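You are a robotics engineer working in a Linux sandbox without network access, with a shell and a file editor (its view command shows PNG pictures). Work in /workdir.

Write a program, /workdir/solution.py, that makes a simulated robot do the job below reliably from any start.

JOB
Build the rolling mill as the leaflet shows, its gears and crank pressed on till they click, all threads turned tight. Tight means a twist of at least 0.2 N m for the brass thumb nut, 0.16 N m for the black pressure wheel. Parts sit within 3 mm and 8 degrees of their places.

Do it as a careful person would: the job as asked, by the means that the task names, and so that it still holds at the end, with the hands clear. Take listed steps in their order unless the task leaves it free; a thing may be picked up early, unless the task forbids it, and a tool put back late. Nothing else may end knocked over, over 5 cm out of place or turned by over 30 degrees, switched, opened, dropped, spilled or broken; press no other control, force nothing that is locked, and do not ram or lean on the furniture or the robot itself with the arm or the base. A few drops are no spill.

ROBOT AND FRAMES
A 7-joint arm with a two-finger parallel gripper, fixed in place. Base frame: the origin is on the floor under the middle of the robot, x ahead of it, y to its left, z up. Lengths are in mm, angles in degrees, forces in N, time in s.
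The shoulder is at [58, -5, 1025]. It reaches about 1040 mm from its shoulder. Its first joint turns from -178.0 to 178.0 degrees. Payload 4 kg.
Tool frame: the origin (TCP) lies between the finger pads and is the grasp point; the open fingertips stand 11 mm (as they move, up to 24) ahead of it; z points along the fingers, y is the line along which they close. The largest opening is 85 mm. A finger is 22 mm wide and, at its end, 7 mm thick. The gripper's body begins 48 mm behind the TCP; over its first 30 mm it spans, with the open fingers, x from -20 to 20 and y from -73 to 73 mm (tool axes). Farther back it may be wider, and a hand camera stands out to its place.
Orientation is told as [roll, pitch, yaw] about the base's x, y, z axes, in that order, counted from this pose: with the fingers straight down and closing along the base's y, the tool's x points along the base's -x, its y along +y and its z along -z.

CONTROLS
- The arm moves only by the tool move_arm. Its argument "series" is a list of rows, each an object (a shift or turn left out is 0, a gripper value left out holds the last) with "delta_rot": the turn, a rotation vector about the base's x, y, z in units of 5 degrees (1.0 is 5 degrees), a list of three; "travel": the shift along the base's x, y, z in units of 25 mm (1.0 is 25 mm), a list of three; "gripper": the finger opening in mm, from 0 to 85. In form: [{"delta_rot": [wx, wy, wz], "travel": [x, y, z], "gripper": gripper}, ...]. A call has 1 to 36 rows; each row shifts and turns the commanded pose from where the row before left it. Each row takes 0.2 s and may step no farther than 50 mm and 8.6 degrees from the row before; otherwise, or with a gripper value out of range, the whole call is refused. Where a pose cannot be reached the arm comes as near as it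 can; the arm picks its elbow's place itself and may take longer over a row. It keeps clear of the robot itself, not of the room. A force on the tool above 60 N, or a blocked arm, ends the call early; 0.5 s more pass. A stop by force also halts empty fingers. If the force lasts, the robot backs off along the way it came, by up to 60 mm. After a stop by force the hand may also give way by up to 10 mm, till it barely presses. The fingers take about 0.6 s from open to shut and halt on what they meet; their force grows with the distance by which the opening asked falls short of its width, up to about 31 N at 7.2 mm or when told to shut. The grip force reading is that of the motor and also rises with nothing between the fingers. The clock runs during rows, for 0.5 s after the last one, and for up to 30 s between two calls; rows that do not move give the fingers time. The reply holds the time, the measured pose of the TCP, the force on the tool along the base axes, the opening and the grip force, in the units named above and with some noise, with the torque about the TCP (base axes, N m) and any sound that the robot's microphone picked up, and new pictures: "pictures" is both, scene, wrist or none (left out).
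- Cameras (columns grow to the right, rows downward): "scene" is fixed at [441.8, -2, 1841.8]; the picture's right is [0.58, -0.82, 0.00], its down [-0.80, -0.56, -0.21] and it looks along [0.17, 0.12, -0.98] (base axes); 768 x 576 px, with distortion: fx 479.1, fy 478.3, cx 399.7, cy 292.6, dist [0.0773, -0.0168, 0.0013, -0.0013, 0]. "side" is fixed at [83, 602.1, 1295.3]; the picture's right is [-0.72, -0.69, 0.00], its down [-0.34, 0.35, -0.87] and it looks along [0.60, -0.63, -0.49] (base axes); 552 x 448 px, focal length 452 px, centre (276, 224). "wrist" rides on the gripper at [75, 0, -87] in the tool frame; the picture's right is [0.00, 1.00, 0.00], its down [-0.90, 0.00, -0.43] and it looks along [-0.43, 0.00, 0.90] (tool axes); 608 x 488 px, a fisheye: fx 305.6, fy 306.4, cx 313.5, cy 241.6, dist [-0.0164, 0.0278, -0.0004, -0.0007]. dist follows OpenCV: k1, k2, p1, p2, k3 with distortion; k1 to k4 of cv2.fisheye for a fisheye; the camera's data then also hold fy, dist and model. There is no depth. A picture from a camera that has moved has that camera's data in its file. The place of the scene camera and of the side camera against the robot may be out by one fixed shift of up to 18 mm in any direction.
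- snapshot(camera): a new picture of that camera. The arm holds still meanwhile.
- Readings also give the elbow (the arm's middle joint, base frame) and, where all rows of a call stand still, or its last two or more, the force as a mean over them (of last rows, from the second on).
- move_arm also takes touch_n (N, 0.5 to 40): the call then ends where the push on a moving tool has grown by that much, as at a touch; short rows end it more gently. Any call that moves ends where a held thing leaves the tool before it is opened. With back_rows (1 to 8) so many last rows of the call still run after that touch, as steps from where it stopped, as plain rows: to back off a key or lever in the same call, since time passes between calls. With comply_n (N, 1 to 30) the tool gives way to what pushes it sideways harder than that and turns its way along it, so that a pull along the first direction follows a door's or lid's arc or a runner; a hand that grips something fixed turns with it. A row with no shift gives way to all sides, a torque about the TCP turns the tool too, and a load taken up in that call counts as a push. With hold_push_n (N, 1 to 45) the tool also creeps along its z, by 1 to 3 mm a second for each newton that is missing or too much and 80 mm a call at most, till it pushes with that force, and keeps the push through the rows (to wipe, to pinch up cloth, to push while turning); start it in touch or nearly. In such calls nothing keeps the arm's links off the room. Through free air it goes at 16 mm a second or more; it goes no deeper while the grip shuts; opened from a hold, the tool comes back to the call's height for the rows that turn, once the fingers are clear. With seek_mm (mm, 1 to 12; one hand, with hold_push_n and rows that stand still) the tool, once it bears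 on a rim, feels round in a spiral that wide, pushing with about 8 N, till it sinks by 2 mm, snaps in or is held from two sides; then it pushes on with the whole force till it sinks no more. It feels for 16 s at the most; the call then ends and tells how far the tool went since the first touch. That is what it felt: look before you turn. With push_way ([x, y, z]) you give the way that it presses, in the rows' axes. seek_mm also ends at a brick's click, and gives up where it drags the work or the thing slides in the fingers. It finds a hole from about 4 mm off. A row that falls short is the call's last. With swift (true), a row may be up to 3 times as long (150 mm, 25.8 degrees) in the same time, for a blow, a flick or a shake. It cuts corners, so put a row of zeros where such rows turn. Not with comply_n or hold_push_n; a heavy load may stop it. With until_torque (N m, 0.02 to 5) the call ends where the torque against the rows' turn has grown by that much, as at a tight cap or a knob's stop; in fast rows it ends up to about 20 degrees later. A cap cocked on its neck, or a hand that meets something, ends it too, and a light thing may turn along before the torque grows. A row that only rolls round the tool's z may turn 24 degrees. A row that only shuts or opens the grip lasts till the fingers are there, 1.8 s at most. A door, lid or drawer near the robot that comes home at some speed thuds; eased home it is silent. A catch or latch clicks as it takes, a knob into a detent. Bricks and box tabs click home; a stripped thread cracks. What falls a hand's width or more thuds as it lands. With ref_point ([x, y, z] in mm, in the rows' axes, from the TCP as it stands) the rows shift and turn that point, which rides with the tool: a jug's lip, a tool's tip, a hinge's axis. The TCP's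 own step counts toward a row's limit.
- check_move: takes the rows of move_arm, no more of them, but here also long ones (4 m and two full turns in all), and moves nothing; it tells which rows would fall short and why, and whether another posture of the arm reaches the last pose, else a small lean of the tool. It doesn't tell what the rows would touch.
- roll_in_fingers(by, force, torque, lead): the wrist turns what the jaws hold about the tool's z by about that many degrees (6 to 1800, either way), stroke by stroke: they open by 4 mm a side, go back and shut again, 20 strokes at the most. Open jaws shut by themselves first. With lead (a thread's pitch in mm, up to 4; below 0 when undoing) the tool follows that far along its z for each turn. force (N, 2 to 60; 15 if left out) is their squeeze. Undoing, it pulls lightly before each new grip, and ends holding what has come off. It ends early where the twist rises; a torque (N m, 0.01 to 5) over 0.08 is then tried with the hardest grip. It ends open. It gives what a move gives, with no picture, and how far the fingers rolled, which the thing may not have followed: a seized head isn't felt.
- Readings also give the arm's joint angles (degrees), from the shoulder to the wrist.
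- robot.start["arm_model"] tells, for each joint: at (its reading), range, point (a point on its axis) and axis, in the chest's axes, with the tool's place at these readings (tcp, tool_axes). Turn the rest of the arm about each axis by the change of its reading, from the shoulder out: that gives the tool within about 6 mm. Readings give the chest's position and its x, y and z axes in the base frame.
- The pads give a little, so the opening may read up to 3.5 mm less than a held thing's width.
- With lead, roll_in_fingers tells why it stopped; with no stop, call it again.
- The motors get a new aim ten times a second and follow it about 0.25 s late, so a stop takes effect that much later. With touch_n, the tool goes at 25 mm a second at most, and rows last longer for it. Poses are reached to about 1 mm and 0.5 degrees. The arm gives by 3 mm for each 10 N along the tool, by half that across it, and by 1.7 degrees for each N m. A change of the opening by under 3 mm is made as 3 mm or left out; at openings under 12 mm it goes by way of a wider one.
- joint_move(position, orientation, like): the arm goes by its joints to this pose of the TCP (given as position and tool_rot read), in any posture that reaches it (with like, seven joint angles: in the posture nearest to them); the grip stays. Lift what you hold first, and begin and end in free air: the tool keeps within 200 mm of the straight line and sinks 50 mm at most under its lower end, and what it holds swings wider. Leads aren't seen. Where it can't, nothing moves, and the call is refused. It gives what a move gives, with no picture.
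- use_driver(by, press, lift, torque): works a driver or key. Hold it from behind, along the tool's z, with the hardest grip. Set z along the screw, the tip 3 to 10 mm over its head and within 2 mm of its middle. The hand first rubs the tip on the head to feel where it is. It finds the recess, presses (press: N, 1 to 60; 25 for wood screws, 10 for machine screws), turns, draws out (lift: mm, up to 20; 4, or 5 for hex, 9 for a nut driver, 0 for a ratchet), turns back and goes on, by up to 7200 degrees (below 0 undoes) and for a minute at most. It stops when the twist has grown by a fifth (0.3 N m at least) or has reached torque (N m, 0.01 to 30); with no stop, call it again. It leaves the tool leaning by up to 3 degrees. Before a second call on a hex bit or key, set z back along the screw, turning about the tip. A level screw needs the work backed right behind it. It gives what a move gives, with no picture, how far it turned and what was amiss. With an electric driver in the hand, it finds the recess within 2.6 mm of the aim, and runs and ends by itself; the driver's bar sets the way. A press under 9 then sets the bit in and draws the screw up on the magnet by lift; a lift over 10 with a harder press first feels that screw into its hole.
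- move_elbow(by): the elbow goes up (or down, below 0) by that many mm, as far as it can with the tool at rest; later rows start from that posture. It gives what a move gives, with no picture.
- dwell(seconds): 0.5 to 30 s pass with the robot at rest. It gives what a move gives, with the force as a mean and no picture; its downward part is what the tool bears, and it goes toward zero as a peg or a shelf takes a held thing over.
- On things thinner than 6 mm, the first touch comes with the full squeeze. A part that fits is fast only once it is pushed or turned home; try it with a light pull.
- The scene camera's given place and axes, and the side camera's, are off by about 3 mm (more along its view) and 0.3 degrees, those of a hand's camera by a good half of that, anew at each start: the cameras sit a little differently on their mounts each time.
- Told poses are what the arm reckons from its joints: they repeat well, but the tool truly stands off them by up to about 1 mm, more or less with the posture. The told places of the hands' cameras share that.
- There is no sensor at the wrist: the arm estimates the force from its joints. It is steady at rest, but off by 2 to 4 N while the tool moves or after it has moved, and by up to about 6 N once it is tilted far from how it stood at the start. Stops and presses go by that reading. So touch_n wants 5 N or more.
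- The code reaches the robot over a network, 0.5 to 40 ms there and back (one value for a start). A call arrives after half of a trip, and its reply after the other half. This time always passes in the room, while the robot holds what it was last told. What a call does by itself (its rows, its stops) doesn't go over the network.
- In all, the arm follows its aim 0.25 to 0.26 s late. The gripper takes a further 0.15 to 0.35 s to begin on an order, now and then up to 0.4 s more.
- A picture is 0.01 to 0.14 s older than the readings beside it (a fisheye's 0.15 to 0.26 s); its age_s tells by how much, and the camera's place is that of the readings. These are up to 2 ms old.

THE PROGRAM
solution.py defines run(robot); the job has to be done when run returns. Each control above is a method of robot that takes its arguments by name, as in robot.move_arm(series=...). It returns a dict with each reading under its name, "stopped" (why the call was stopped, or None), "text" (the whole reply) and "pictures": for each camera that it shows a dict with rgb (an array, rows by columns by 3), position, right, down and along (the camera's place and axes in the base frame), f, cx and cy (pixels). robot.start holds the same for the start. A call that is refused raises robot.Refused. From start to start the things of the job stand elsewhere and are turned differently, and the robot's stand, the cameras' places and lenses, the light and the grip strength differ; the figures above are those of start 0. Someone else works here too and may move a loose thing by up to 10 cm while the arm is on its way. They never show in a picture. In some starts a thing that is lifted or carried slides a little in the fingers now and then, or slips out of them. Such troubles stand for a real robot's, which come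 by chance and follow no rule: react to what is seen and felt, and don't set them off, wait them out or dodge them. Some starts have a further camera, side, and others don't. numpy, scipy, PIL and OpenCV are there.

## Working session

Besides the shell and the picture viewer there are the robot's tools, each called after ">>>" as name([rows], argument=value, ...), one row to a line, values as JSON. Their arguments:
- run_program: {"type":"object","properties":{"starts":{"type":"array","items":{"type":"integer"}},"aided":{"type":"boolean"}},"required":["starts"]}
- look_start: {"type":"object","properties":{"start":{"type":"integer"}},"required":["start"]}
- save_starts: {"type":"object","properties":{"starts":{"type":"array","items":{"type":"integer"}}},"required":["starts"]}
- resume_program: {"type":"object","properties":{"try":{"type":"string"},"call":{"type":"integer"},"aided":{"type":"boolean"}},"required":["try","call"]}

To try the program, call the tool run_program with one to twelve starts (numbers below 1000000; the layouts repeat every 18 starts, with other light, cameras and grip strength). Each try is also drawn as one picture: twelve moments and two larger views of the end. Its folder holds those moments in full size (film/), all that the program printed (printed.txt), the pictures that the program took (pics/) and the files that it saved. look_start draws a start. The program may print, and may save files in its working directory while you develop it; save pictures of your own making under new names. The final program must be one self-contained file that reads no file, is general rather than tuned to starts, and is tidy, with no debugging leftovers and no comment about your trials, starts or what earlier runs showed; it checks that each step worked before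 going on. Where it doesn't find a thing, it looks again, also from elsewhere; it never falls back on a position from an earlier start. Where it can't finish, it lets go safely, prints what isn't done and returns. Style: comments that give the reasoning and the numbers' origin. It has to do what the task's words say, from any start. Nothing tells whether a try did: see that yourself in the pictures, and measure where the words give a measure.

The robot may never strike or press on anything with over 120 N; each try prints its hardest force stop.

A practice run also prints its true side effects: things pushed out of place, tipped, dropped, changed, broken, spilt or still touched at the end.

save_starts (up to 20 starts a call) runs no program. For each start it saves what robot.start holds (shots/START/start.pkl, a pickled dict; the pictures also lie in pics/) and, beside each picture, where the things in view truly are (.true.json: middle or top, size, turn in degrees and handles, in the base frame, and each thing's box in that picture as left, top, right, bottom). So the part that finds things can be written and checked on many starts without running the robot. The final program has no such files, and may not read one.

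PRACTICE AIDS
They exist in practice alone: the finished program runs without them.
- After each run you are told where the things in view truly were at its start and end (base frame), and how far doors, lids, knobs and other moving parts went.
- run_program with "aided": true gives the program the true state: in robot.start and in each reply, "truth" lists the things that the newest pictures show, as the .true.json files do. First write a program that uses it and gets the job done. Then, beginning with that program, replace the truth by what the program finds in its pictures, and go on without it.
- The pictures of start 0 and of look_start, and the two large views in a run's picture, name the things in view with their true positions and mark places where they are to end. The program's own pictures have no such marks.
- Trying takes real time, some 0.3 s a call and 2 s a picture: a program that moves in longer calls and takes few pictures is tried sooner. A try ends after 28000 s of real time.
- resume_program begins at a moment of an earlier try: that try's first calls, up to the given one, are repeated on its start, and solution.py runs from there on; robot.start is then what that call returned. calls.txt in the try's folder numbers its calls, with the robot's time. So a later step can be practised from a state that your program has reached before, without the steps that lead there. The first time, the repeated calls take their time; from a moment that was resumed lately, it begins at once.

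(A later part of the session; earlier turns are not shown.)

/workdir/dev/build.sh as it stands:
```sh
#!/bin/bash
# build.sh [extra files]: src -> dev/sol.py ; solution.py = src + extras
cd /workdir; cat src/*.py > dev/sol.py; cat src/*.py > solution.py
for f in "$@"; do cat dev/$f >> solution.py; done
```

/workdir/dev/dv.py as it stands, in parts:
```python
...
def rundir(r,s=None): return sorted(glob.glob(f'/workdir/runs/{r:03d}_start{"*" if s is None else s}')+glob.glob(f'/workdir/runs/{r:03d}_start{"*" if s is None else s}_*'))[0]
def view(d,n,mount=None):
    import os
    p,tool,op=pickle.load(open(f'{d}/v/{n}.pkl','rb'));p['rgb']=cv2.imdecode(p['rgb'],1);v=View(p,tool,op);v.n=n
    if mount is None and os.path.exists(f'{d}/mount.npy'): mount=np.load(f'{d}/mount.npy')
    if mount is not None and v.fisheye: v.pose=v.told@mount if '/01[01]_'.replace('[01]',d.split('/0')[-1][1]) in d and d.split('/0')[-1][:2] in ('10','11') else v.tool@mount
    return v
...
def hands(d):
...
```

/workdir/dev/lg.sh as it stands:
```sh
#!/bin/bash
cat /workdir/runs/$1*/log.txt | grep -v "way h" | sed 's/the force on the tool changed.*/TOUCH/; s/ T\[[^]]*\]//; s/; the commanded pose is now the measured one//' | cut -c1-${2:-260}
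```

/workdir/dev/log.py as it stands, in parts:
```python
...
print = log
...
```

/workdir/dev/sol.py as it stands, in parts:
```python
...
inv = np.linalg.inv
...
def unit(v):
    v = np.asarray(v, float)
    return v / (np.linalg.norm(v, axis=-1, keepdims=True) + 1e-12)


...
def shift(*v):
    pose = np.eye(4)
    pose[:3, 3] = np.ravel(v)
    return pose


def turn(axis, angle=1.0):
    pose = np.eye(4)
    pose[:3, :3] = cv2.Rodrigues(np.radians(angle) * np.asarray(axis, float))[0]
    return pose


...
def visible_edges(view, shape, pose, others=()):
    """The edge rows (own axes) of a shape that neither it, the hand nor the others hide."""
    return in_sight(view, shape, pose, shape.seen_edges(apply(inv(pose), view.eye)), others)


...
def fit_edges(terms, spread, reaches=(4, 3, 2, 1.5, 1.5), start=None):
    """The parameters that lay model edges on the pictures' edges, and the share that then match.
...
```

```bash
cd /workdir/dev; ./build.sh log.py ck.py; cat > ts.py <<'E'
from dv import *
import sys
def sight(view, shape, in_hand, down, steps):
    base = inv(view.pose) @ view.tool
    def pose(x): return shift(x[0]*down + x[1]*np.cross(Y,down)) @ shift(0,0,12)@turn(Y,x[2])@shift(0,0,-12) @ in_hand
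    out=[]
    for s in steps:
        p0=pose([s,0,0])
        rows=visible_edges(view,shape,view.tool@p0)
        x,sc=fit_edges([(view,rows,lambda x: base@pose(x+[s,0,0]))],[2,.5,1],(3,2,1.5,1.5))
        out.append((sc,x+[s,0,0],len(rows)))
    return out
for s in map(int,sys.argv[1:]):
    d=rundir(20,s)
    for k,a,b,I,e in hands(d):
        down=unit(-b.tool[2,:3]*[1,0,1])
        A=sight(a,k.shape,I,down,[0]);B=sight(b,k.shape,I,down,range(0,15,2));m=max(B,key=lambda e:e[0])
        t=None if e[0] is None or e[1] is None else np.r_[(e[1][0]-e[0][0])@down,(e[1][0]-e[0][0])@np.cross(Y,down),e[1][1]-e[0][1]]
        print(s,f'{k.name:15}',a.n,b.n,'n',A[0][2],'grip %.2f'%A[0][0],A[0][1],'| hov0 %.2f'%B[0][0],B[0][1]-A[0][1],'| best %.2f'%m[0],m[1]-A[0][1],'| true',t)
E
python3 ts.py 4 1 2
```

```text
4 lower bearing   23 24 n 74 grip 0.41 [ 0.04  0.12 -0.85] | hov0 0.49 [-0.04 -0.18  0.33] | best 0.54 [ 1.19 -0.2   2.17] | true None
4 lower bearing   40 41 n 78 grip 0.69 [ 0.18 -0.22 -1.01] | hov0 0.53 [ 0.08 -0.03  0.48] | best 0.53 [ 0.22 -0.12  0.47] | true None
4 long roller     45 46 n 318 grip 0.47 [-1.45  0.45  0.8 ] | hov0 0.53 [ 2.34 -0.05 -0.77] | best 0.54 [ 2.37 -0.06 -0.77] | true None
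4 long roller     45 47 n 318 grip 0.47 [-1.45  0.45  0.79] | hov0 0.52 [ 3.42 -0.34 -0.11] | best 0.52 [ 3.42 -0.34 -0.11] | true None
4 long roller     49 50 n 321 grip 0.37 [-1.56  0.46  0.59] | hov0 0.52 [ 0.2  -0.21 -0.05] | best 0.52 [ 0.2  -0.21 -0.05] | true None
4 spacer          53 54 n 97 grip 0.86 [ 0.74 -0.62 -1.37] | hov0 0.78 [-0.17  0.01  0.55] | best 0.78 [-0.17  0.01  0.55] | true None
4 spacer          64 65 n 98 grip 0.62 [ 0.53 -0.34 -0.98] | hov0 0.62 [-0.47  0.2  -0.12] | best 0.70 [7.4  0.78 1.03] | true None
4 short roller    68 69 n 281 grip 0.46 [-0.79  0.22 -1.61] | hov0 0.59 [0.79 0.11 2.21] | best 0.59 [0.79 0.11 2.21] | true None
4 upper bearing   78 79 n 62 grip 0.65 [-1.44 -0.55  0.64] | hov0 0.68 [-0.38  0.21 -0.73] | best 0.68 [-0.38  0.21 -0.73] | true None
4 upper bearing   82 83 n 62 grip 0.73 [-0.79  0.1   0.47] | hov0 0.67 [0.61 0.05 1.92] | best 0.67 [0.61 0.05 1.92] | true [ 0.2  -0.11 -0.14]
4 steel table     86 87 n 178 grip 0.84 [-0.65  0.04 -0.49] | hov0 0.89 [ 0.79 -0.22  0.49] | best 0.89 [ 0.79 -0.22  0.49] | true [-0.07 -0.37 -0.1 ]
4 steel table     90 91 n 139 grip 0.82 [-0.37 -0.15 -0.1 ] | hov0 0.81 [ 0.03  0.02 -0.13] | best 0.84 [ 0.05 -0.05 -0.13] | true [-0.51 -1.07 -0.26]
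4 top plate       94 95 n 427 grip 0.81 [-0.41  0.18  0.06] | hov0 0.68 [-0.   -0.09  0.25] | best 0.70 [ 0.03 -0.09  0.21] | true [ 0.1   0.21 -0.04]
4 thumb nut       106 107 n 79 grip 0.60 [-1.04  0.37  0.  ] | hov0 0.26 [-1.51 -0.8   0.1 ] | best 0.72 [ 9.28 -0.24  0.9 ] | true [ 9.3  -0.06 -0.2 ]
4 thumb nut       106 108 n 79 grip 0.60 [-1.03  0.37  0.  ] | hov0 0.23 [ 0.66 -0.66 -0.22] | best 0.65 [10.93  0.02  1.  ] | true [11.1   0.63 -1.41]
4 thumb nut       112 113 n 74 grip 0.73 [-1.03  0.28  0.53] | hov0 0.83 [ 0.07 -0.22  0.16] | best 0.83 [ 0.07 -0.22  0.16] | true [-0.1  -0.51  0.  ]
4 pressure wheel  117 118 n 116 grip 0.40 [-0.48  0.34  0.08] | hov0 0.46 [ 0.27 -0.19  0.04] | best 0.47 [ 0.37 -0.24  0.05] | true [-0.59  0.76 -0.12]
4 pressure wheel  122 123 n 116 grip 0.44 [-0.28  0.28 -0.1 ] | hov0 0.48 [ 0.02 -0.08 -0.07] | best 0.48 [ 0.02 -0.08 -0.07] | true [-0.3  -0.13 -0.1 ]
4 centre gear     127 128 n 173 grip 0.58 [-1.94  0.17 -0.09] | hov0 0.32 [-3.35 -0.55  2.07] | best 0.32 [-3.35 -0.55  2.07] | true [-0.19  0.17  0.01]
4 brass gear      131 132 n 112 grip 0.28 [-1.32 -0.21 -0.77] | hov0 0.31 [-0.02  0.29  0.09] | best 0.31 [-0.02  0.29  0.09] | true None
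4 black gear      135 136 n 113 grip 0.35 [-1.28 -0.03 -0.82] | hov0 0.32 [0.18 0.17 0.65] | best 0.32 [0.18 0.17 0.65] | true None
4 crank           148 149 n 192 grip 0.35 [ 0.1  -0.14 -0.11] | hov0 0.44 [ 1.17  0.18 -0.18] | best 0.47 [1.31 0.25 1.02] | true None
1 lower bearing   16 17 n 78 grip 0.70 [-0.1   0.07 -1.42] | hov0 0.79 [ 0.42 -0.32  0.64] | best 0.79 [ 0.58 -0.41  0.64] | true None
1 lower bearing   20 21 n 78 grip 0.66 [-0.07  0.   -0.83] | hov0 0.86 [ 0.19 -0.06 -0.06] | best 0.86 [ 0.45 -0.22 -0.05] | true None
1 long roller     24 25 n 254 grip 0.52 [-0.83 -0.19 -1.06] | hov0 0.58 [ 0.25 -0.14 -0.39] | best 0.58 [ 0.25 -0.14 -0.39] | true None
1 spacer          28 29 n 98 grip 0.95 [ 1.1  -0.57 -1.82] | hov0 0.76 [-0.19  0.17  0.01] | best 0.77 [-0.03  0.07  0.04] | true None
1 spacer          32 33 n 96 grip 0.77 [ 0.36 -0.5  -1.64] | hov0 0.62 [0.04 0.09 0.52] | best 0.63 [0.22 0.02 0.51] | true None
1 short roller    36 37 n 247 grip 0.49 [-0.78 -0.29 -0.29] | hov0 0.66 [-0.5   0.09  1.01] | best 0.66 [-0.5   0.09  1.01] | true None
1 upper bearing   40 41 n 62 grip 0.81 [ 1.64 -0.   -1.7 ] | hov0 0.82 [-1.22 -0.15  3.7 ] | best 0.82 [-1.22 -0.15  3.7 ] | true None
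1 upper bearing   46 47 n 61 grip 0.73 [ 1.8  -0.08 -1.15] | hov0 0.82 [-2.9   0.17  1.4 ] | best 0.89 [-0.69  0.43  0.66] | true [ 0.41  0.14 -1.09]
1 steel table     50 51 n 178 grip 0.91 [-0.55  0.52 -0.62] | hov0 0.83 [ 0.43 -0.27  0.51] | best 0.83 [ 0.49 -0.3   0.51] | true [-0.51  0.26 -0.3 ]
1 steel table     56 57 n 148 grip 1.00 [ 0.08 -0.43  0.13] | hov0 1.00 [-0.05  0.07 -0.34] | best 1.00 [-0.05  0.07 -0.34] | true [-0.4  -0.45  0.  ]
1 top plate       60 61 n 427 grip 0.80 [-0.42 -0.11  0.08] | hov0 0.75 [ 0.03 -0.05  0.03] | best 0.76 [ 0.03 -0.05  0.03] | true [ 0.3  -0.17 -0.22]
1 thumb nut       64 65 n 79 grip 0.82 [-0.87  0.15  0.88] | hov0 0.73 [ 0.12 -0.06 -0.18] | best 0.74 [ 0.27 -0.15 -0.25] | true [-0.    0.53 -0.2 ]
1 thumb nut       69 70 n 84 grip 0.70 [-0.85  0.2   0.61] | hov0 0.99 [-0.19  0.2   0.13] | best 0.99 [-0.19  0.2   0.13] | true [ 0.31 -0.05 -0.22]
1 pressure wheel  74 75 n 116 grip 0.44 [-1.12  0.06 -0.13] | hov0 0.41 [ 0.06 -0.01  0.05] | best 0.42 [ 0.18 -0.08  0.04] | true [-0.5  -0.32 -1.14]
1 pressure wheel  79 80 n 118 grip 0.46 [-0.32  0.52  0.13] | hov0 0.40 [ 0.32 -0.54 -0.44] | best 0.40 [ 0.32 -0.54 -0.44] | true [-0.3   0.03  0.  ]
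1 centre gear     84 85 n 130 grip 0.48 [-2.53  0.64  0.88] | hov0 0.35 [-0.57 -0.1   0.26] | best 0.35 [-0.57 -0.1   0.26] | true [ 0.78  0.12 -0.05]
1 brass gear      88 89 n 113 grip 0.30 [-1.39 -0.03 -0.46] | hov0 0.34 [-0.08  0.11 -0.34] | best 0.34 [-0.08  0.11 -0.34] | true None
1 black gear      92 93 n 114 grip 0.37 [-1.51 -0.04 -0.03] | hov0 0.29 [0.1  0.22 0.29] | best 0.29 [0.1  0.22 0.29] | true None
1 crank           99 100 n 138 grip 0.48 [-0.51  0.02  0.11] | hov0 0.49 [0.42 0.08 0.74] | best 0.49 [0.59 0.03 1.26] | true None
2 lower bearing   16 17 n 77 grip 0.85 [ 0.15 -0.2  -1.14] | hov0 0.80 [ 0.24 -0.21  0.09] | best 0.81 [ 0.4 -0.3  0.1] | true None
2 lower bearing   20 21 n 77 grip 0.79 [ 0.04 -0.17 -1.15] | hov0 0.62 [-0.01  0.03  0.39] | best 0.64 [ 0.79 -0.27  0.42] | true None
2 long roller     24 25 n 316 grip 0.42 [ 0.16 -0.58 -1.82] | hov0 0.46 [-0.03  0.03  0.  ] | best 0.50 [ 0.55 -0.29 -0.12] | true None
2 spacer          28 29 n 98 grip 0.64 [ 0.62 -0.35 -1.57] | hov0 0.48 [ 0.04  0.03 -0.07] | best 0.48 [ 0.32 -0.12 -0.02] | true None
2 spacer          32 33 n 98 grip 0.80 [ 0.1 -0.4 -1.6] | hov0 0.72 [-0.13  0.15  0.19] | best 0.72 [ 0.39 -0.02  0.27] | true None
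2 short roller    36 37 n 280 grip 0.53 [-0.51  0.02 -1.28] | hov0 0.62 [ 0.03  0.04 -0.02] | best 0.62 [ 0.07  0.03 -0.01] | true None
2 upper bearing   40 41 n 62 grip 0.47 [ 0.1  -0.21 -0.52] | hov0 0.68 [-0.98  0.61  1.03] | best 0.70 [-0.77  0.5   1.  ] | true None
2 upper bearing   44 45 n 61 grip 0.73 [-0.81 -0.32  0.24] | hov0 0.71 [1.37 0.12 0.65] | best 0.85 [ 1.8   0.48 -1.31] | true [-0.2  0.2 -0.1]
2 steel table     48 49 n 178 grip 0.88 [-0.29  0.19 -0.24] | hov0 0.87 [ 0.32 -0.11  0.61] | best 0.87 [ 0.35 -0.12  0.55] | true [0.4  0.46 0.1 ]
2 steel table     52 53 n 151 grip 0.94 [-0.93 -0.81  0.65] | hov0 0.95 [ 0.22  0.02 -0.81] | best 0.95 [ 0.37 -0.08 -0.9 ] | true [-0.42 -0.24 -0.12]
2 top plate       56 57 n 428 grip 0.80 [-0.61 -0.34  0.25] | hov0 0.74 [ 0.06 -0.14  0.22] | best 0.75 [ 0.06 -0.14  0.22] | true [-0.02 -0.55 -0.45]
2 thumb nut       60 61 n 79 grip 0.70 [-1.07  0.22  0.58] | hov0 0.76 [ 0.19 -0.22  0.29] | best 0.78 [ 0.35 -0.31  0.22] | true [-0.2  -0.22 -0.1 ]
2 thumb nut       65 66 n 79 grip 0.72 [-1.3   0.16  0.53] | hov0 0.80 [-0.04 -0.34  0.5 ] | best 0.80 [-0.04 -0.34  0.5 ] | true [ 0.4  -0.48 -0.2 ]
2 pressure wheel  77 78 n 114 grip 0.38 [ 0.25  0.04 -0.09] | hov0 0.42 [-0.12  0.11  0.2 ] | best 0.43 [ 0.11 -0.01  0.18] | true [-0.1   0.26 -0.1 ]
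2 pressure wheel  92 93 n 118 grip 0.39 [ 0.18 -0.38  2.16] | hov0 0.46 [ 1.06  0.26 -2.18] | best 0.47 [ 1.21  0.19 -2.19] | true [ 0.4  -0.54  1.75]
2 centre gear     97 98 n 254 grip 0.43 [ 1.63  0.12 -1.57] | hov0 0.41 [0.15 0.18 0.44] | best 0.42 [0.59 0.26 0.46] | true [-0.49 -0.4   1.16]
2 brass gear      101 102 n 113 grip 0.30 [-1.51  0.01  0.7 ] | hov0 0.37 [ 2.38 -0.06 -1.54] | best 0.37 [ 2.49 -0.16 -1.58] | true None
2 black gear      105 106 n 113 grip 0.41 [-1.23 -0.   -0.2 ] | hov0 0.29 [-0.01  0.05 -0.06] | best 0.29 [-0.01  0.05 -0.06] | true None
2 crank           111 112 n 120 grip 0.57 [-0.7   0.15 -0.27] | hov0 0.57 [ 0.43 -0.01  0.84] | best 0.57 [ 0.43 -0.01  0.84] | true None
```

```bash
cd /workdir/dev; ./lg.sh 020_start4 230 | grep -n -B12 -A22 "out of reach" | tail -60; ./lg.sh 020_start4 250 | grep -B12 "turns 7.7"
```

```text
876-EXAMINE crank [142, 143, 144] [593.6129796773114, -36.39023514281176, 755.2832192447006] 1.53 [ 234.77 -120.52   22.  ]
877-ROUTE crank 10.9 True w 19.8 [-9.23  2.47 25.16] [ 0.74 -0.2  -0.64] gripcost 1.14
878-  #389 t1639 move n6 pic g=35.8 p[529.6 -10.7 800.0] F[2.3 -0.3 -0.7] o35.5 g0.0 j[22 114 -34 24 32] 
879-  view 145
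880-seen 145 [0.02 0.13 0.  ] [0.21] 0.72 0.9181818181818182
881-   audit []
882-  #390 t1644 move n21 g=35.8 p[595.4 14.2 813.4] F[3.2 -0.1 1.1] o35.5 g0.1 j[30 56 13 86 54] 
883-  #391 t1647 move n4 touch_n=7 p[595.6 14.7 765.4] F[4.1 0.3 0.2] o35.5 g0.0 j[29 56 12 84 52] 
884-  #392 t1648 move n4 pic g=0.0 p[595.6 14.8 765.5] F[3.9 0.4 0.3] o19.5 g31.3 j[29 56 12 84 52] 
885-  view 146
886-hand grip 146
887-  #393 t1650 move n3 p[595.8 15.1 795.5] F[2.6 0.4 0.6] o19.5 g31.2 j[29 56 13 86 53] 
888:  #394 t1653 move n26 pic p[600.0 113.5 855.6] F[3.6 -0.4 1.2] o19.5 g30.5 j[-18 21 8 117 100] out of reach, approached as far as the arm can: row 14 (row 14: joint 6 at its end (1 is at the shoulder); short by 5.0 mm and 4.0 degr
889:TROUBLE a move ended early: out of reach
890:  #395 t1654 move n3 p[598.2 113.4 866.8] F[3.1 0.7 1.4] o19.5 g31.1 j[-9 22 0 118 101] out of reach, approached as far as the arm can: row 2 (row 2: joint 6 at its end (1 is at the shoulder); short by 9.0 mm and 0.0 degrees)
891-  #396 t1658 move n17 p[595.8 14.8 784.5] F[2.7 0.7 0.9] o19.5 g30.9 j[17 56 23 86 46] 
892-  #397 t1660 move n3 touch_n=7 p[595.8 14.9 765.3] F[3.2 -0.7 3.6] o19.5 g31.0 j[17 55 23 86 45] 
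893-  #398 t1661 move n3 g=25.5 p[595.8 14.7 764.9] F[3.2 -0.9 3.1] o25.6 g0.0 j[17 55 23 86 45] 
894-  #399 t1663 move n3 p[595.5 14.6 804.3] F[3.7 -1.0 2.0] o25.6 g0.0 j[17 56 23 88 47] 
895-== ck 399 crank real 2610s cpu 100s
896-ROUTE crank 11.2 True w 19.8 [-3.56 -0.95 27.21] [ 0.55  0.15 -0.82] gripcost 1.09
897-  #400 t1668 move n21 pic g=35.8 p[496.6 -9.9 811.8] F[3.8 -0.8 -0.1] o35.5 g0.0 j[16 107 -14 39 13] 
898-  view 147
899-seen 147 [-0.06 -0.22  0.  ] [0.18] 0.73 0.9863636363636363
900-   audit []
901-  #401 t1672 move n18 g=35.8 p[591.7 9.9 815.7] F[2.4 -1.2 -0.1] o35.5 g0.1 j[59 91 -20 48 -77] 
902-  #402 t1675 move n4 touch_n=7 p[591.4 9.4 767.3] F[2.2 -0.5 -0.0] o35.5 g0.0 j[56 91 -22 43 -79] 
903-  #403 t1677 move n4 pic g=0.0 p[591.4 9.5 767.3] F[2.2 -0.4 0.2] o19.5 g30.9 j[56 91 -22 43 -79] 
904-  view 148
905-hand grip 148
906-  #404 t1678 move n3 p[591.7 9.6 797.3] F[3.3 -0.7 -1.1] o19.5 g30.1 j[58 91 -20 46 -78] 
907-  #405 t1684 move n27 pic p[598.6 150.6 798.3] F[3.5 -0.9 2.2] o19.5 g30.8 j[11 41 -50 106 -23] 
908-  view 149
909-frame [-1.13  0.2   0.  ] 0.54
910-hand hover 149
911-  #406 t1685 move n3 p[594.8 154.5 798.0] F[3.4 -0.7 2.8] o19.5 g30.6 j[11 43 -50 104 -22] 
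912-  #407 t1687 move n3 touch_n=7 p[579.0 169.3 798.8] F[6.8 -4.3 4.6] o19.5 g30.3 j[13 50 -51 101 -19] 
```

```bash
cd /workdir/runs; grep -h CHECK 020_start{1,2,4,5,9,16}/log.txt | sed 's/np.float64(\([0-9]\.[0-9]\{1,2\}\)[0-9]*)/\1/g' | sort | cut -c1-110 | awk '{printf "%s%s", $0, (NR%2?"   ||  ":"\n")}' | sed 's/CHECK //g'
```

```text
black gear 107 [0.79] [ 0.1  -0.21  0.  ] 0.7 0.81   ||  black gear 109 [0.83] [-0.35 -0.75  0.  ] 0.2 0.48
black gear 115 [0.89] [-0.51 -0.76  0.  ] 0.2 0.54   ||  black gear 137 [0.63] [-0.4   0.02  0.  ] 0.1 0.45
black gear 94 [0.55] [0.14 0.96 0.  ] 0.4 0.69   ||  black gear 95 [0.55, 0.78] [0.43 0.94 0.  ] 1.7 0.48
black gear 99 [0.85] [-1.26  0.37  0.  ] 0.3 0.53   ||  brass gear 103 [0.98] [-0.34 -2.28  0.  ] 0.1 0.6
brass gear 105 [0.92] [ 0.17 -1.55  0.  ] 0.2 0.62   ||  brass gear 111 [0.90] [-0.81  0.26  0.  ] 0.5 0.57
brass gear 133 [1.0] [-0.39 -1.26  0.  ] 0.4 0.58   ||  brass gear 90 [0.96] [-0.74 -1.02  0.  ] 0.8 0.6
brass gear 95 [1.0] [-0.92 -0.71  0.  ] 0.2 0.51   ||  centre gear 101 [0.99] [-0.04 -0.1   0.  ] 3.1 0.45
centre gear 107 [0.99] [-0.34  0.03  0.  ] 4.6 0.38   ||  centre gear 129 [0.97] [-0.08  0.44  0.  ] 1.0 0.4
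centre gear 86 [0.99] [ 0.14 -0.66  0.  ] 0.7 0.47   ||  centre gear 91 [0.98] [-0.59 -0.51  0.  ] 0.7 0.4
centre gear 99 [0.99] [ 0.23 -0.8   0.  ] 3.0 0.44   ||  crank 101 [0.95] [ 1.39 -0.2   0.  ] 1.3 0.59
crank 105 [0.95] [ 0.69 -0.74  0.  ] 1.3 0.67   ||  crank 113 [0.97] [1.53 0.09 0.  ] 5.0 0.53
crank 115 [0.99] [1.54 0.12 0.  ] 2.1 0.72   ||  crank 119 [0.98] [0.71 0.64 0.  ] 0.0 0.57
crank 150 [1.0] [1.2  0.75 0.  ] 1.1 0.6   ||  long roller 26 [0.86] [-0.37  0.92  0.  ] 0.3 0.87
long roller 26 [0.87] [0.81 0.78 0.  ] 0.8 0.85   ||  long roller 29 [0.83] [-0.21  0.95  0.  ] 0.5 0.91
long roller 29 [0.90] [ 0.75 -0.65  0.  ] 0.0 0.53   ||  long roller 29 [0.90] [ 1.08 -0.28  0.  ] 0.3 0.52
long roller 51 [0.89] [1.21 0.01 0.  ] 0.8 0.8   ||  lower bearing 18 [0.92] [0.92 0.1  0.  ] 0.7 0.87
lower bearing 18 [0.97] [ 1.32 -0.91  0.  ] 0.2 0.86   ||  lower bearing 20 [0.89] [ 0.49 -0.61  0.  ] 0.5 0.88
lower bearing 21 [0.60] [-0.21  0.42  0.  ] 0.8 0.77   ||  lower bearing 21 [0.85] [ 0.17 -0.44  0.  ] 0.5 0.84
lower bearing 22 [0.60] [ 0.25 -0.02  0.  ] 0.2 0.9   ||  lower bearing 22 [0.60] [0.68 0.35 0.  ] 0.0 0.8
lower bearing 24 [0.57] [ 0.1  -0.04  0.  ] 0.2 0.74   ||  lower bearing 25 [0.57, 1.0] [-0.31 -0.23  0.  ] 0.1 0.76
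lower bearing 25 [0.68] [-1.   -0.39  0.  ] 0.7 0.79   ||  lower bearing 25 [0.96] [-0.33 -0.23  0.  ] 0.2 0.9
lower bearing 25 [1.0] [0.49 0.11 0.  ] 0.2 0.84   ||  lower bearing 42 [0.48] [1.03 0.5  0.  ] 0.4 0.87
lower bearing 43 [0.48, 1.0] [ 0.7  -0.21  0.  ] 1.0 0.62   ||  pressure wheel 102 [0.99] [ 0.76 -0.36  0.  ] 0.0 0.48
pressure wheel 103 [0.99] [ 0.39 -0.22  0.  ] 0.0 0.47   ||  pressure wheel 119 [0.98] [-1.3  -0.61  0.  ] 0.0 0.42
pressure wheel 120 [0.98] [-0.57 -0.45  0.  ] 0.0 0.41   ||  pressure wheel 124 [0.99] [-0.53 -1.86  0.  ] 0.0 0.41
pressure wheel 125 [0.99] [-0.46 -1.12  0.  ] 0.0 0.42   ||  pressure wheel 76 [1.0] [-0.07 -1.33  0.  ] 0.0 0.5
pressure wheel 77 [0.98] [-1.43 -2.02  0.  ] 0.0 0.44   ||  pressure wheel 77 [0.99] [ 0.18 -1.09  0.  ] 0.0 0.47
pressure wheel 78 [0.98] [-0.81  0.47  0.  ] 0.0 0.39   ||  pressure wheel 79 [0.93] [-0.88 -1.68  0.  ] 0.0 0.43
pressure wheel 80 [0.97] [-1.06 -1.3   0.  ] 0.0 0.43   ||  pressure wheel 81 [0.98] [ 1.22 -1.47  0.  ] 0.0 0.51
pressure wheel 81 [0.99] [-0.52 -0.89  0.  ] 0.0 0.42   ||  pressure wheel 82 [0.97] [ 0.35 -0.79  0.  ] 0.0 0.49
pressure wheel 82 [1.0] [-0.03  0.01  0.  ] 0.0 0.37   ||  pressure wheel 83 [0.96] [ 0.87 -0.9   0.  ] 0.0 0.53
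pressure wheel 84 [0.93] [ 0.76 -0.29  0.  ] 0.0 0.45   ||  pressure wheel 84 [0.99] [-0.21 -1.77  0.  ] 0.0 0.47
pressure wheel 85 [0.97] [-0.5  -1.37  0.  ] 0.0 0.47   ||  pressure wheel 94 [0.99] [-0.44 -1.19  0.  ] 0.0 0.49
pressure wheel 95 [0.98] [-0.93 -1.33  0.  ] 0.0 0.56   ||  pressure wheel 96 [0.99] [ 0.94 -0.85  0.  ] 0.0 0.48
pressure wheel 97 [0.97] [0.58 0.04 0.  ] 0.0 0.46   ||  short roller 38 [0.96] [0.59 1.21 0.  ] 1.7 0.68
short roller 38 [0.97] [0.76 0.75 0.  ] 0.1 0.81   ||  short roller 41 [0.93] [ 0.56 -0.11  0.  ] 0.3 0.56
short roller 41 [0.96] [-0.26  0.71  0.  ] 0.2 0.78   ||  short roller 43 [0.96] [1.   1.14 0.  ] 0.2 0.52
short roller 70 [0.96] [ 0.74 -0.16  0.  ] 0.4 0.58   ||  spacer 30 [1.0] [0.4  0.02 0.  ] 1.3 0.75
spacer 30 [1.0] [0.76 0.06 0.  ] 0.6 0.78   ||  spacer 33 [0.87] [0.26 0.49 0.  ] 0.8 0.82
spacer 33 [0.92] [ 0.71 -0.02  0.  ] 0.6 0.65   ||  spacer 33 [1.0] [ 0.72 -0.15  0.  ] 0.2 0.68
spacer 34 [0.92] [ 0.27 -0.63  0.  ] 1.1 0.78   ||  spacer 34 [0.94] [ 0.22 -0.02  0.  ] 0.1 0.79
spacer 37 [0.9] [ 0.26 -0.34  0.  ] 0.2 0.58   ||  spacer 37 [1.0] [-0.43 -0.24  0.  ] 0.3 0.76
spacer 39 [0.76] [0.65 0.06 0.  ] 0.1 0.61   ||  spacer 55 [0.97] [ 0.9  -0.51  0.  ] 0.2 0.65
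spacer 66 [0.86] [0.32 0.24 0.  ] 0.6 0.68   ||  steel table 50 [0.95] [0.92 1.47 0.  ] 0.4 0.95
steel table 52 [0.92] [0.63 1.28 0.  ] 0.4 0.97   ||  steel table 53 [0.97] [0.43 0.17 0.  ] 0.1 0.93
steel table 54 [1.0] [-0.57 -0.62  0.  ] 0.4 0.91   ||  steel table 55 [1.0] [0.01 0.52 0.  ] 0.5 0.62
steel table 58 [1.0] [-0.23  0.25  0.  ] 0.2 0.92   ||  steel table 59 [0.98] [-0.7   1.12  0.  ] 0.0 0.96
steel table 59 [1.0] [-0.19  0.35  0.  ] 0.2 0.87   ||  steel table 59 [1.0] [0.94 0.64 0.  ] 0.3 0.9
steel table 63 [1.0] [0.36 0.02 0.  ] 0.8 0.83   ||  steel table 88 [0.98] [0.24 0.62 0.  ] 0.4 0.83
steel table 92 [1.0] [-0.44  0.18  0.  ] 0.0 0.89   ||  thumb nut 109 [1.0] [0.51 0.85 0.  ] 0.0 0.71
thumb nut 110 [0.95] [0.35 1.   0.  ] 0.0 0.64   ||  thumb nut 114 [1.0] [0.41 0.63 0.  ] 0.0 0.71
thumb nut 115 [0.98] [0.44 0.54 0.  ] 0.0 0.69   ||  thumb nut 62 [1.0] [-0.14  0.64  0.  ] 0.0 0.68
thumb nut 63 [0.95] [-0.07  0.58  0.  ] 0.0 0.68   ||  thumb nut 66 [1.0] [-0.14  0.49  0.  ] 0.0 0.74
thumb nut 67 [0.96] [-0.15  0.86  0.  ] 0.0 0.63   ||  thumb nut 67 [1.0] [-0.13  0.42  0.  ] 0.0 0.69
thumb nut 67 [1.0] [0.23 0.35 0.  ] 0.0 0.78   ||  thumb nut 67 [1.0] [0.57 1.37 0.  ] 0.0 0.58
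thumb nut 68 [0.96] [0.15 0.74 0.  ] 0.0 0.7   ||  thumb nut 68 [0.96] [0.47 0.73 0.  ] 0.0 0.54
thumb nut 68 [0.96] [0.51 0.23 0.  ] 0.0 0.67   ||  thumb nut 71 [1.0] [0.04 0.69 0.  ] 0.0 0.61
thumb nut 71 [1.0] [0.41 0.16 0.  ] 0.0 0.81   ||  thumb nut 72 [0.96] [0.51 1.15 0.  ] 0.0 0.65
thumb nut 72 [0.96] [1.08 0.37 0.  ] 0.0 0.61   ||  thumb nut 72 [1.0] [0.29 0.35 0.  ] 0.0 0.72
thumb nut 72 [1.0] [0.59 1.25 0.  ] 0.0 0.58   ||  thumb nut 73 [0.95] [0.14 0.74 0.  ] 0.0 0.63
thumb nut 73 [0.96] [0.29 0.9  0.  ] 0.0 0.68   ||  thumb nut 76 [1.0] [ 0.1  -0.19  0.  ] 0.0 0.75
thumb nut 77 [0.98] [0.41 0.39 0.  ] 0.0 0.71   ||  top plate 58 [0.95] [-0.39  0.51  0.  ] 0.0 0.8
top plate 62 [0.94] [0.46 0.75 0.  ] 0.0 0.79   ||  top plate 63 [0.96] [0.54 0.6  0.  ] 0.2 0.78
top plate 63 [0.97] [-0.17  0.14  0.  ] 0.1 0.64   ||  top plate 67 [0.96] [-0.45  0.74  0.  ] 0.1 0.78
top plate 96 [0.96] [ 0.4  -0.12  0.  ] 0.8 0.81   ||  upper bearing 42 [0.96] [ 0.1  -0.46  0.  ] 0.3 0.9
upper bearing 42 [0.96] [0.69 0.28 0.  ] 0.3 0.78   ||  upper bearing 45 [0.93] [ 0.71 -0.57  0.  ] 0.1 0.89
upper bearing 45 [0.94] [ 0.13 -0.3   0.  ] 0.8 0.91   ||  upper bearing 46 [0.95] [0.02 0.62 0.  ] 0.2 0.83
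upper bearing 47 [0.98] [1.05 0.4  0.  ] 0.5 0.79   ||  upper bearing 48 [0.94] [0.04 0.58 0.  ] 0.2 0.81
upper bearing 49 [0.91] [ 0.12 -0.26  0.  ] 0.4 0.89   ||  upper bearing 49 [0.98] [-0.54 -0.45  0.  ] 1.3 0.82
upper bearing 51 [0.92] [0.15 0.17 0.  ] 0.8 0.73   ||  upper bearing 80 [0.98] [ 0.98 -0.5   0.  ] 0.4 0.92
upper bearing 84 [0.90] [ 0.07 -0.54  0.  ] 0.1 0.9   ||  
```

```bash
cd /workdir/runs; grep -h -A1 "CHECK centre" 020_start{1,2,4,5,9,16}/log.txt | cut -c1-150; cd ../dev; grep -B9 "turns 7.6\|turns 7.7" ../runs/020_start4/log.txt | cut -c1-330; ./lg.sh 020_start4 230 | grep -n "j\[" | awk '{match($0,/j\[[^]]*\]/); print substr($0,RSTART+2,RLENGTH-3)}' | awk '{if($1>40||$1<-40)a++; if($4>108)b++} END{print NR,a,b}'
```

```text
CHECK centre gear 86 [np.float64(0.9964912280701754)] [ 0.14 -0.66  0.  ] 0.7 0.47
   TRUE-est mill [ 1.21 -0.11  0.17] yaw 1 tilt 0 est tilt 0
--
CHECK centre gear 99 [np.float64(0.9929824561403509)] [ 0.23 -0.8   0.  ] 3.0 0.44
   TRUE-est mill [ 0.25  0.15 -0.03] yaw 0 tilt 0 est tilt 0
--
CHECK centre gear 129 [np.float64(0.978494623655914)] [-0.08  0.44  0.  ] 1.0 0.4
   TRUE-est mill [ 0.16 -0.69 -0.23] yaw 0 tilt 0 est tilt 0
--
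CHECK centre gear 101 [np.float64(0.9929824561403509)] [-0.04 -0.1   0.  ] 3.1 0.45
   TRUE-est mill [-0.11  0.7  -0.03] yaw 3 tilt 0 est tilt 0
--
CHECK centre gear 91 [np.float64(0.9894366197183099)] [-0.59 -0.51  0.  ] 0.7 0.4
   TRUE-est mill [-0.46  0.13  1.07] yaw 1 tilt 0 est tilt 0
--
CHECK centre gear 107 [np.float64(0.9929078014184397)] [-0.34  0.03  0.  ] 4.6 0.38
   TRUE-est mill [-0.82  0.19  0.67] yaw -4 tilt 0 est tilt 0
  #269 t782 roll by=900 lead=1.25 torque=0.28 p[457.1 243.7 893.6] F[0.5 1.2 -0.6] T[-0.16 0.06 0.13] o37.8 g0.1 j[44 98 -28 58 -155] fingers rolled: 900.0 | strokes: 6
  #270 t782 move n1 touch_n=10 p[457.1 243.7 893.6] F[0.4 1.4 -0.5] T[-0.17 0.03 0.13] o37.8 g0.0 j[44 98 -28 58 -155] 
  #271 t842 roll by=900 lead=1.25 torque=0.28 p[456.9 244.0 891.1] F[1.3 0.7 0.0] T[-0.11 0.33 0.01] o37.8 g0.1 j[60 97 -38 65 -176] fingers rolled: 750.0 | strokes: 5
  #272 t842 move n1 touch_n=10 p[456.7 244.1 891.2] F[1.0 0.7 0.1] T[-0.11 0.17 0.18] o37.8 g0.2 j[61 97 -39 65 -175] 
  #273 t907 roll by=900 lead=1.25 torque=0.28 p[456.7 243.7 888.0] F[1.2 -0.8 0.3] T[0.1 0.24 -0.01] o37.8 g0.1 j[46 97 -30 60 -164] fingers rolled: 557.0 | strokes: 6
  #274 t908 move n1 touch_n=10 p[456.8 243.5 889.1] F[1.2 -0.8 0.5] T[0.15 0.22 -0.01] o37.8 g0.2 j[46 97 -30 60 -164] 
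  #275 t976 roll by=900 lead=1.25 torque=0.28 p[457.6 244.4 889.4] F[2.5 0.2 -0.3] T[-0.12 0.35 0.08] o36.8 g0.0 j[-7 95 5 54 12] fingers rolled: 313.0 | strokes: 7
  #276 t977 move n1 touch_n=10 p[456.9 243.6 889.2] F[2.4 0.5 0.2] T[-0.03 0.35 0.07] o36.8 g0.1 j[-7 96 5 54 12] 
  #277 t1017 roll by=900 lead=1.25 torque=0.28 p[455.9 244.2 889.1] F[2.4 0.2 -1.8] T[-0.06 0.29 0.07] o37.8 g0.0 j[19 96 -12 55 -37] fingers rolled: 243.0 | strokes: 5 | stopped: the twist at the wrist rose to the torque asked for
   turns 7.675 the twist at the wrist rose to the torque asked for
411 25 3
```

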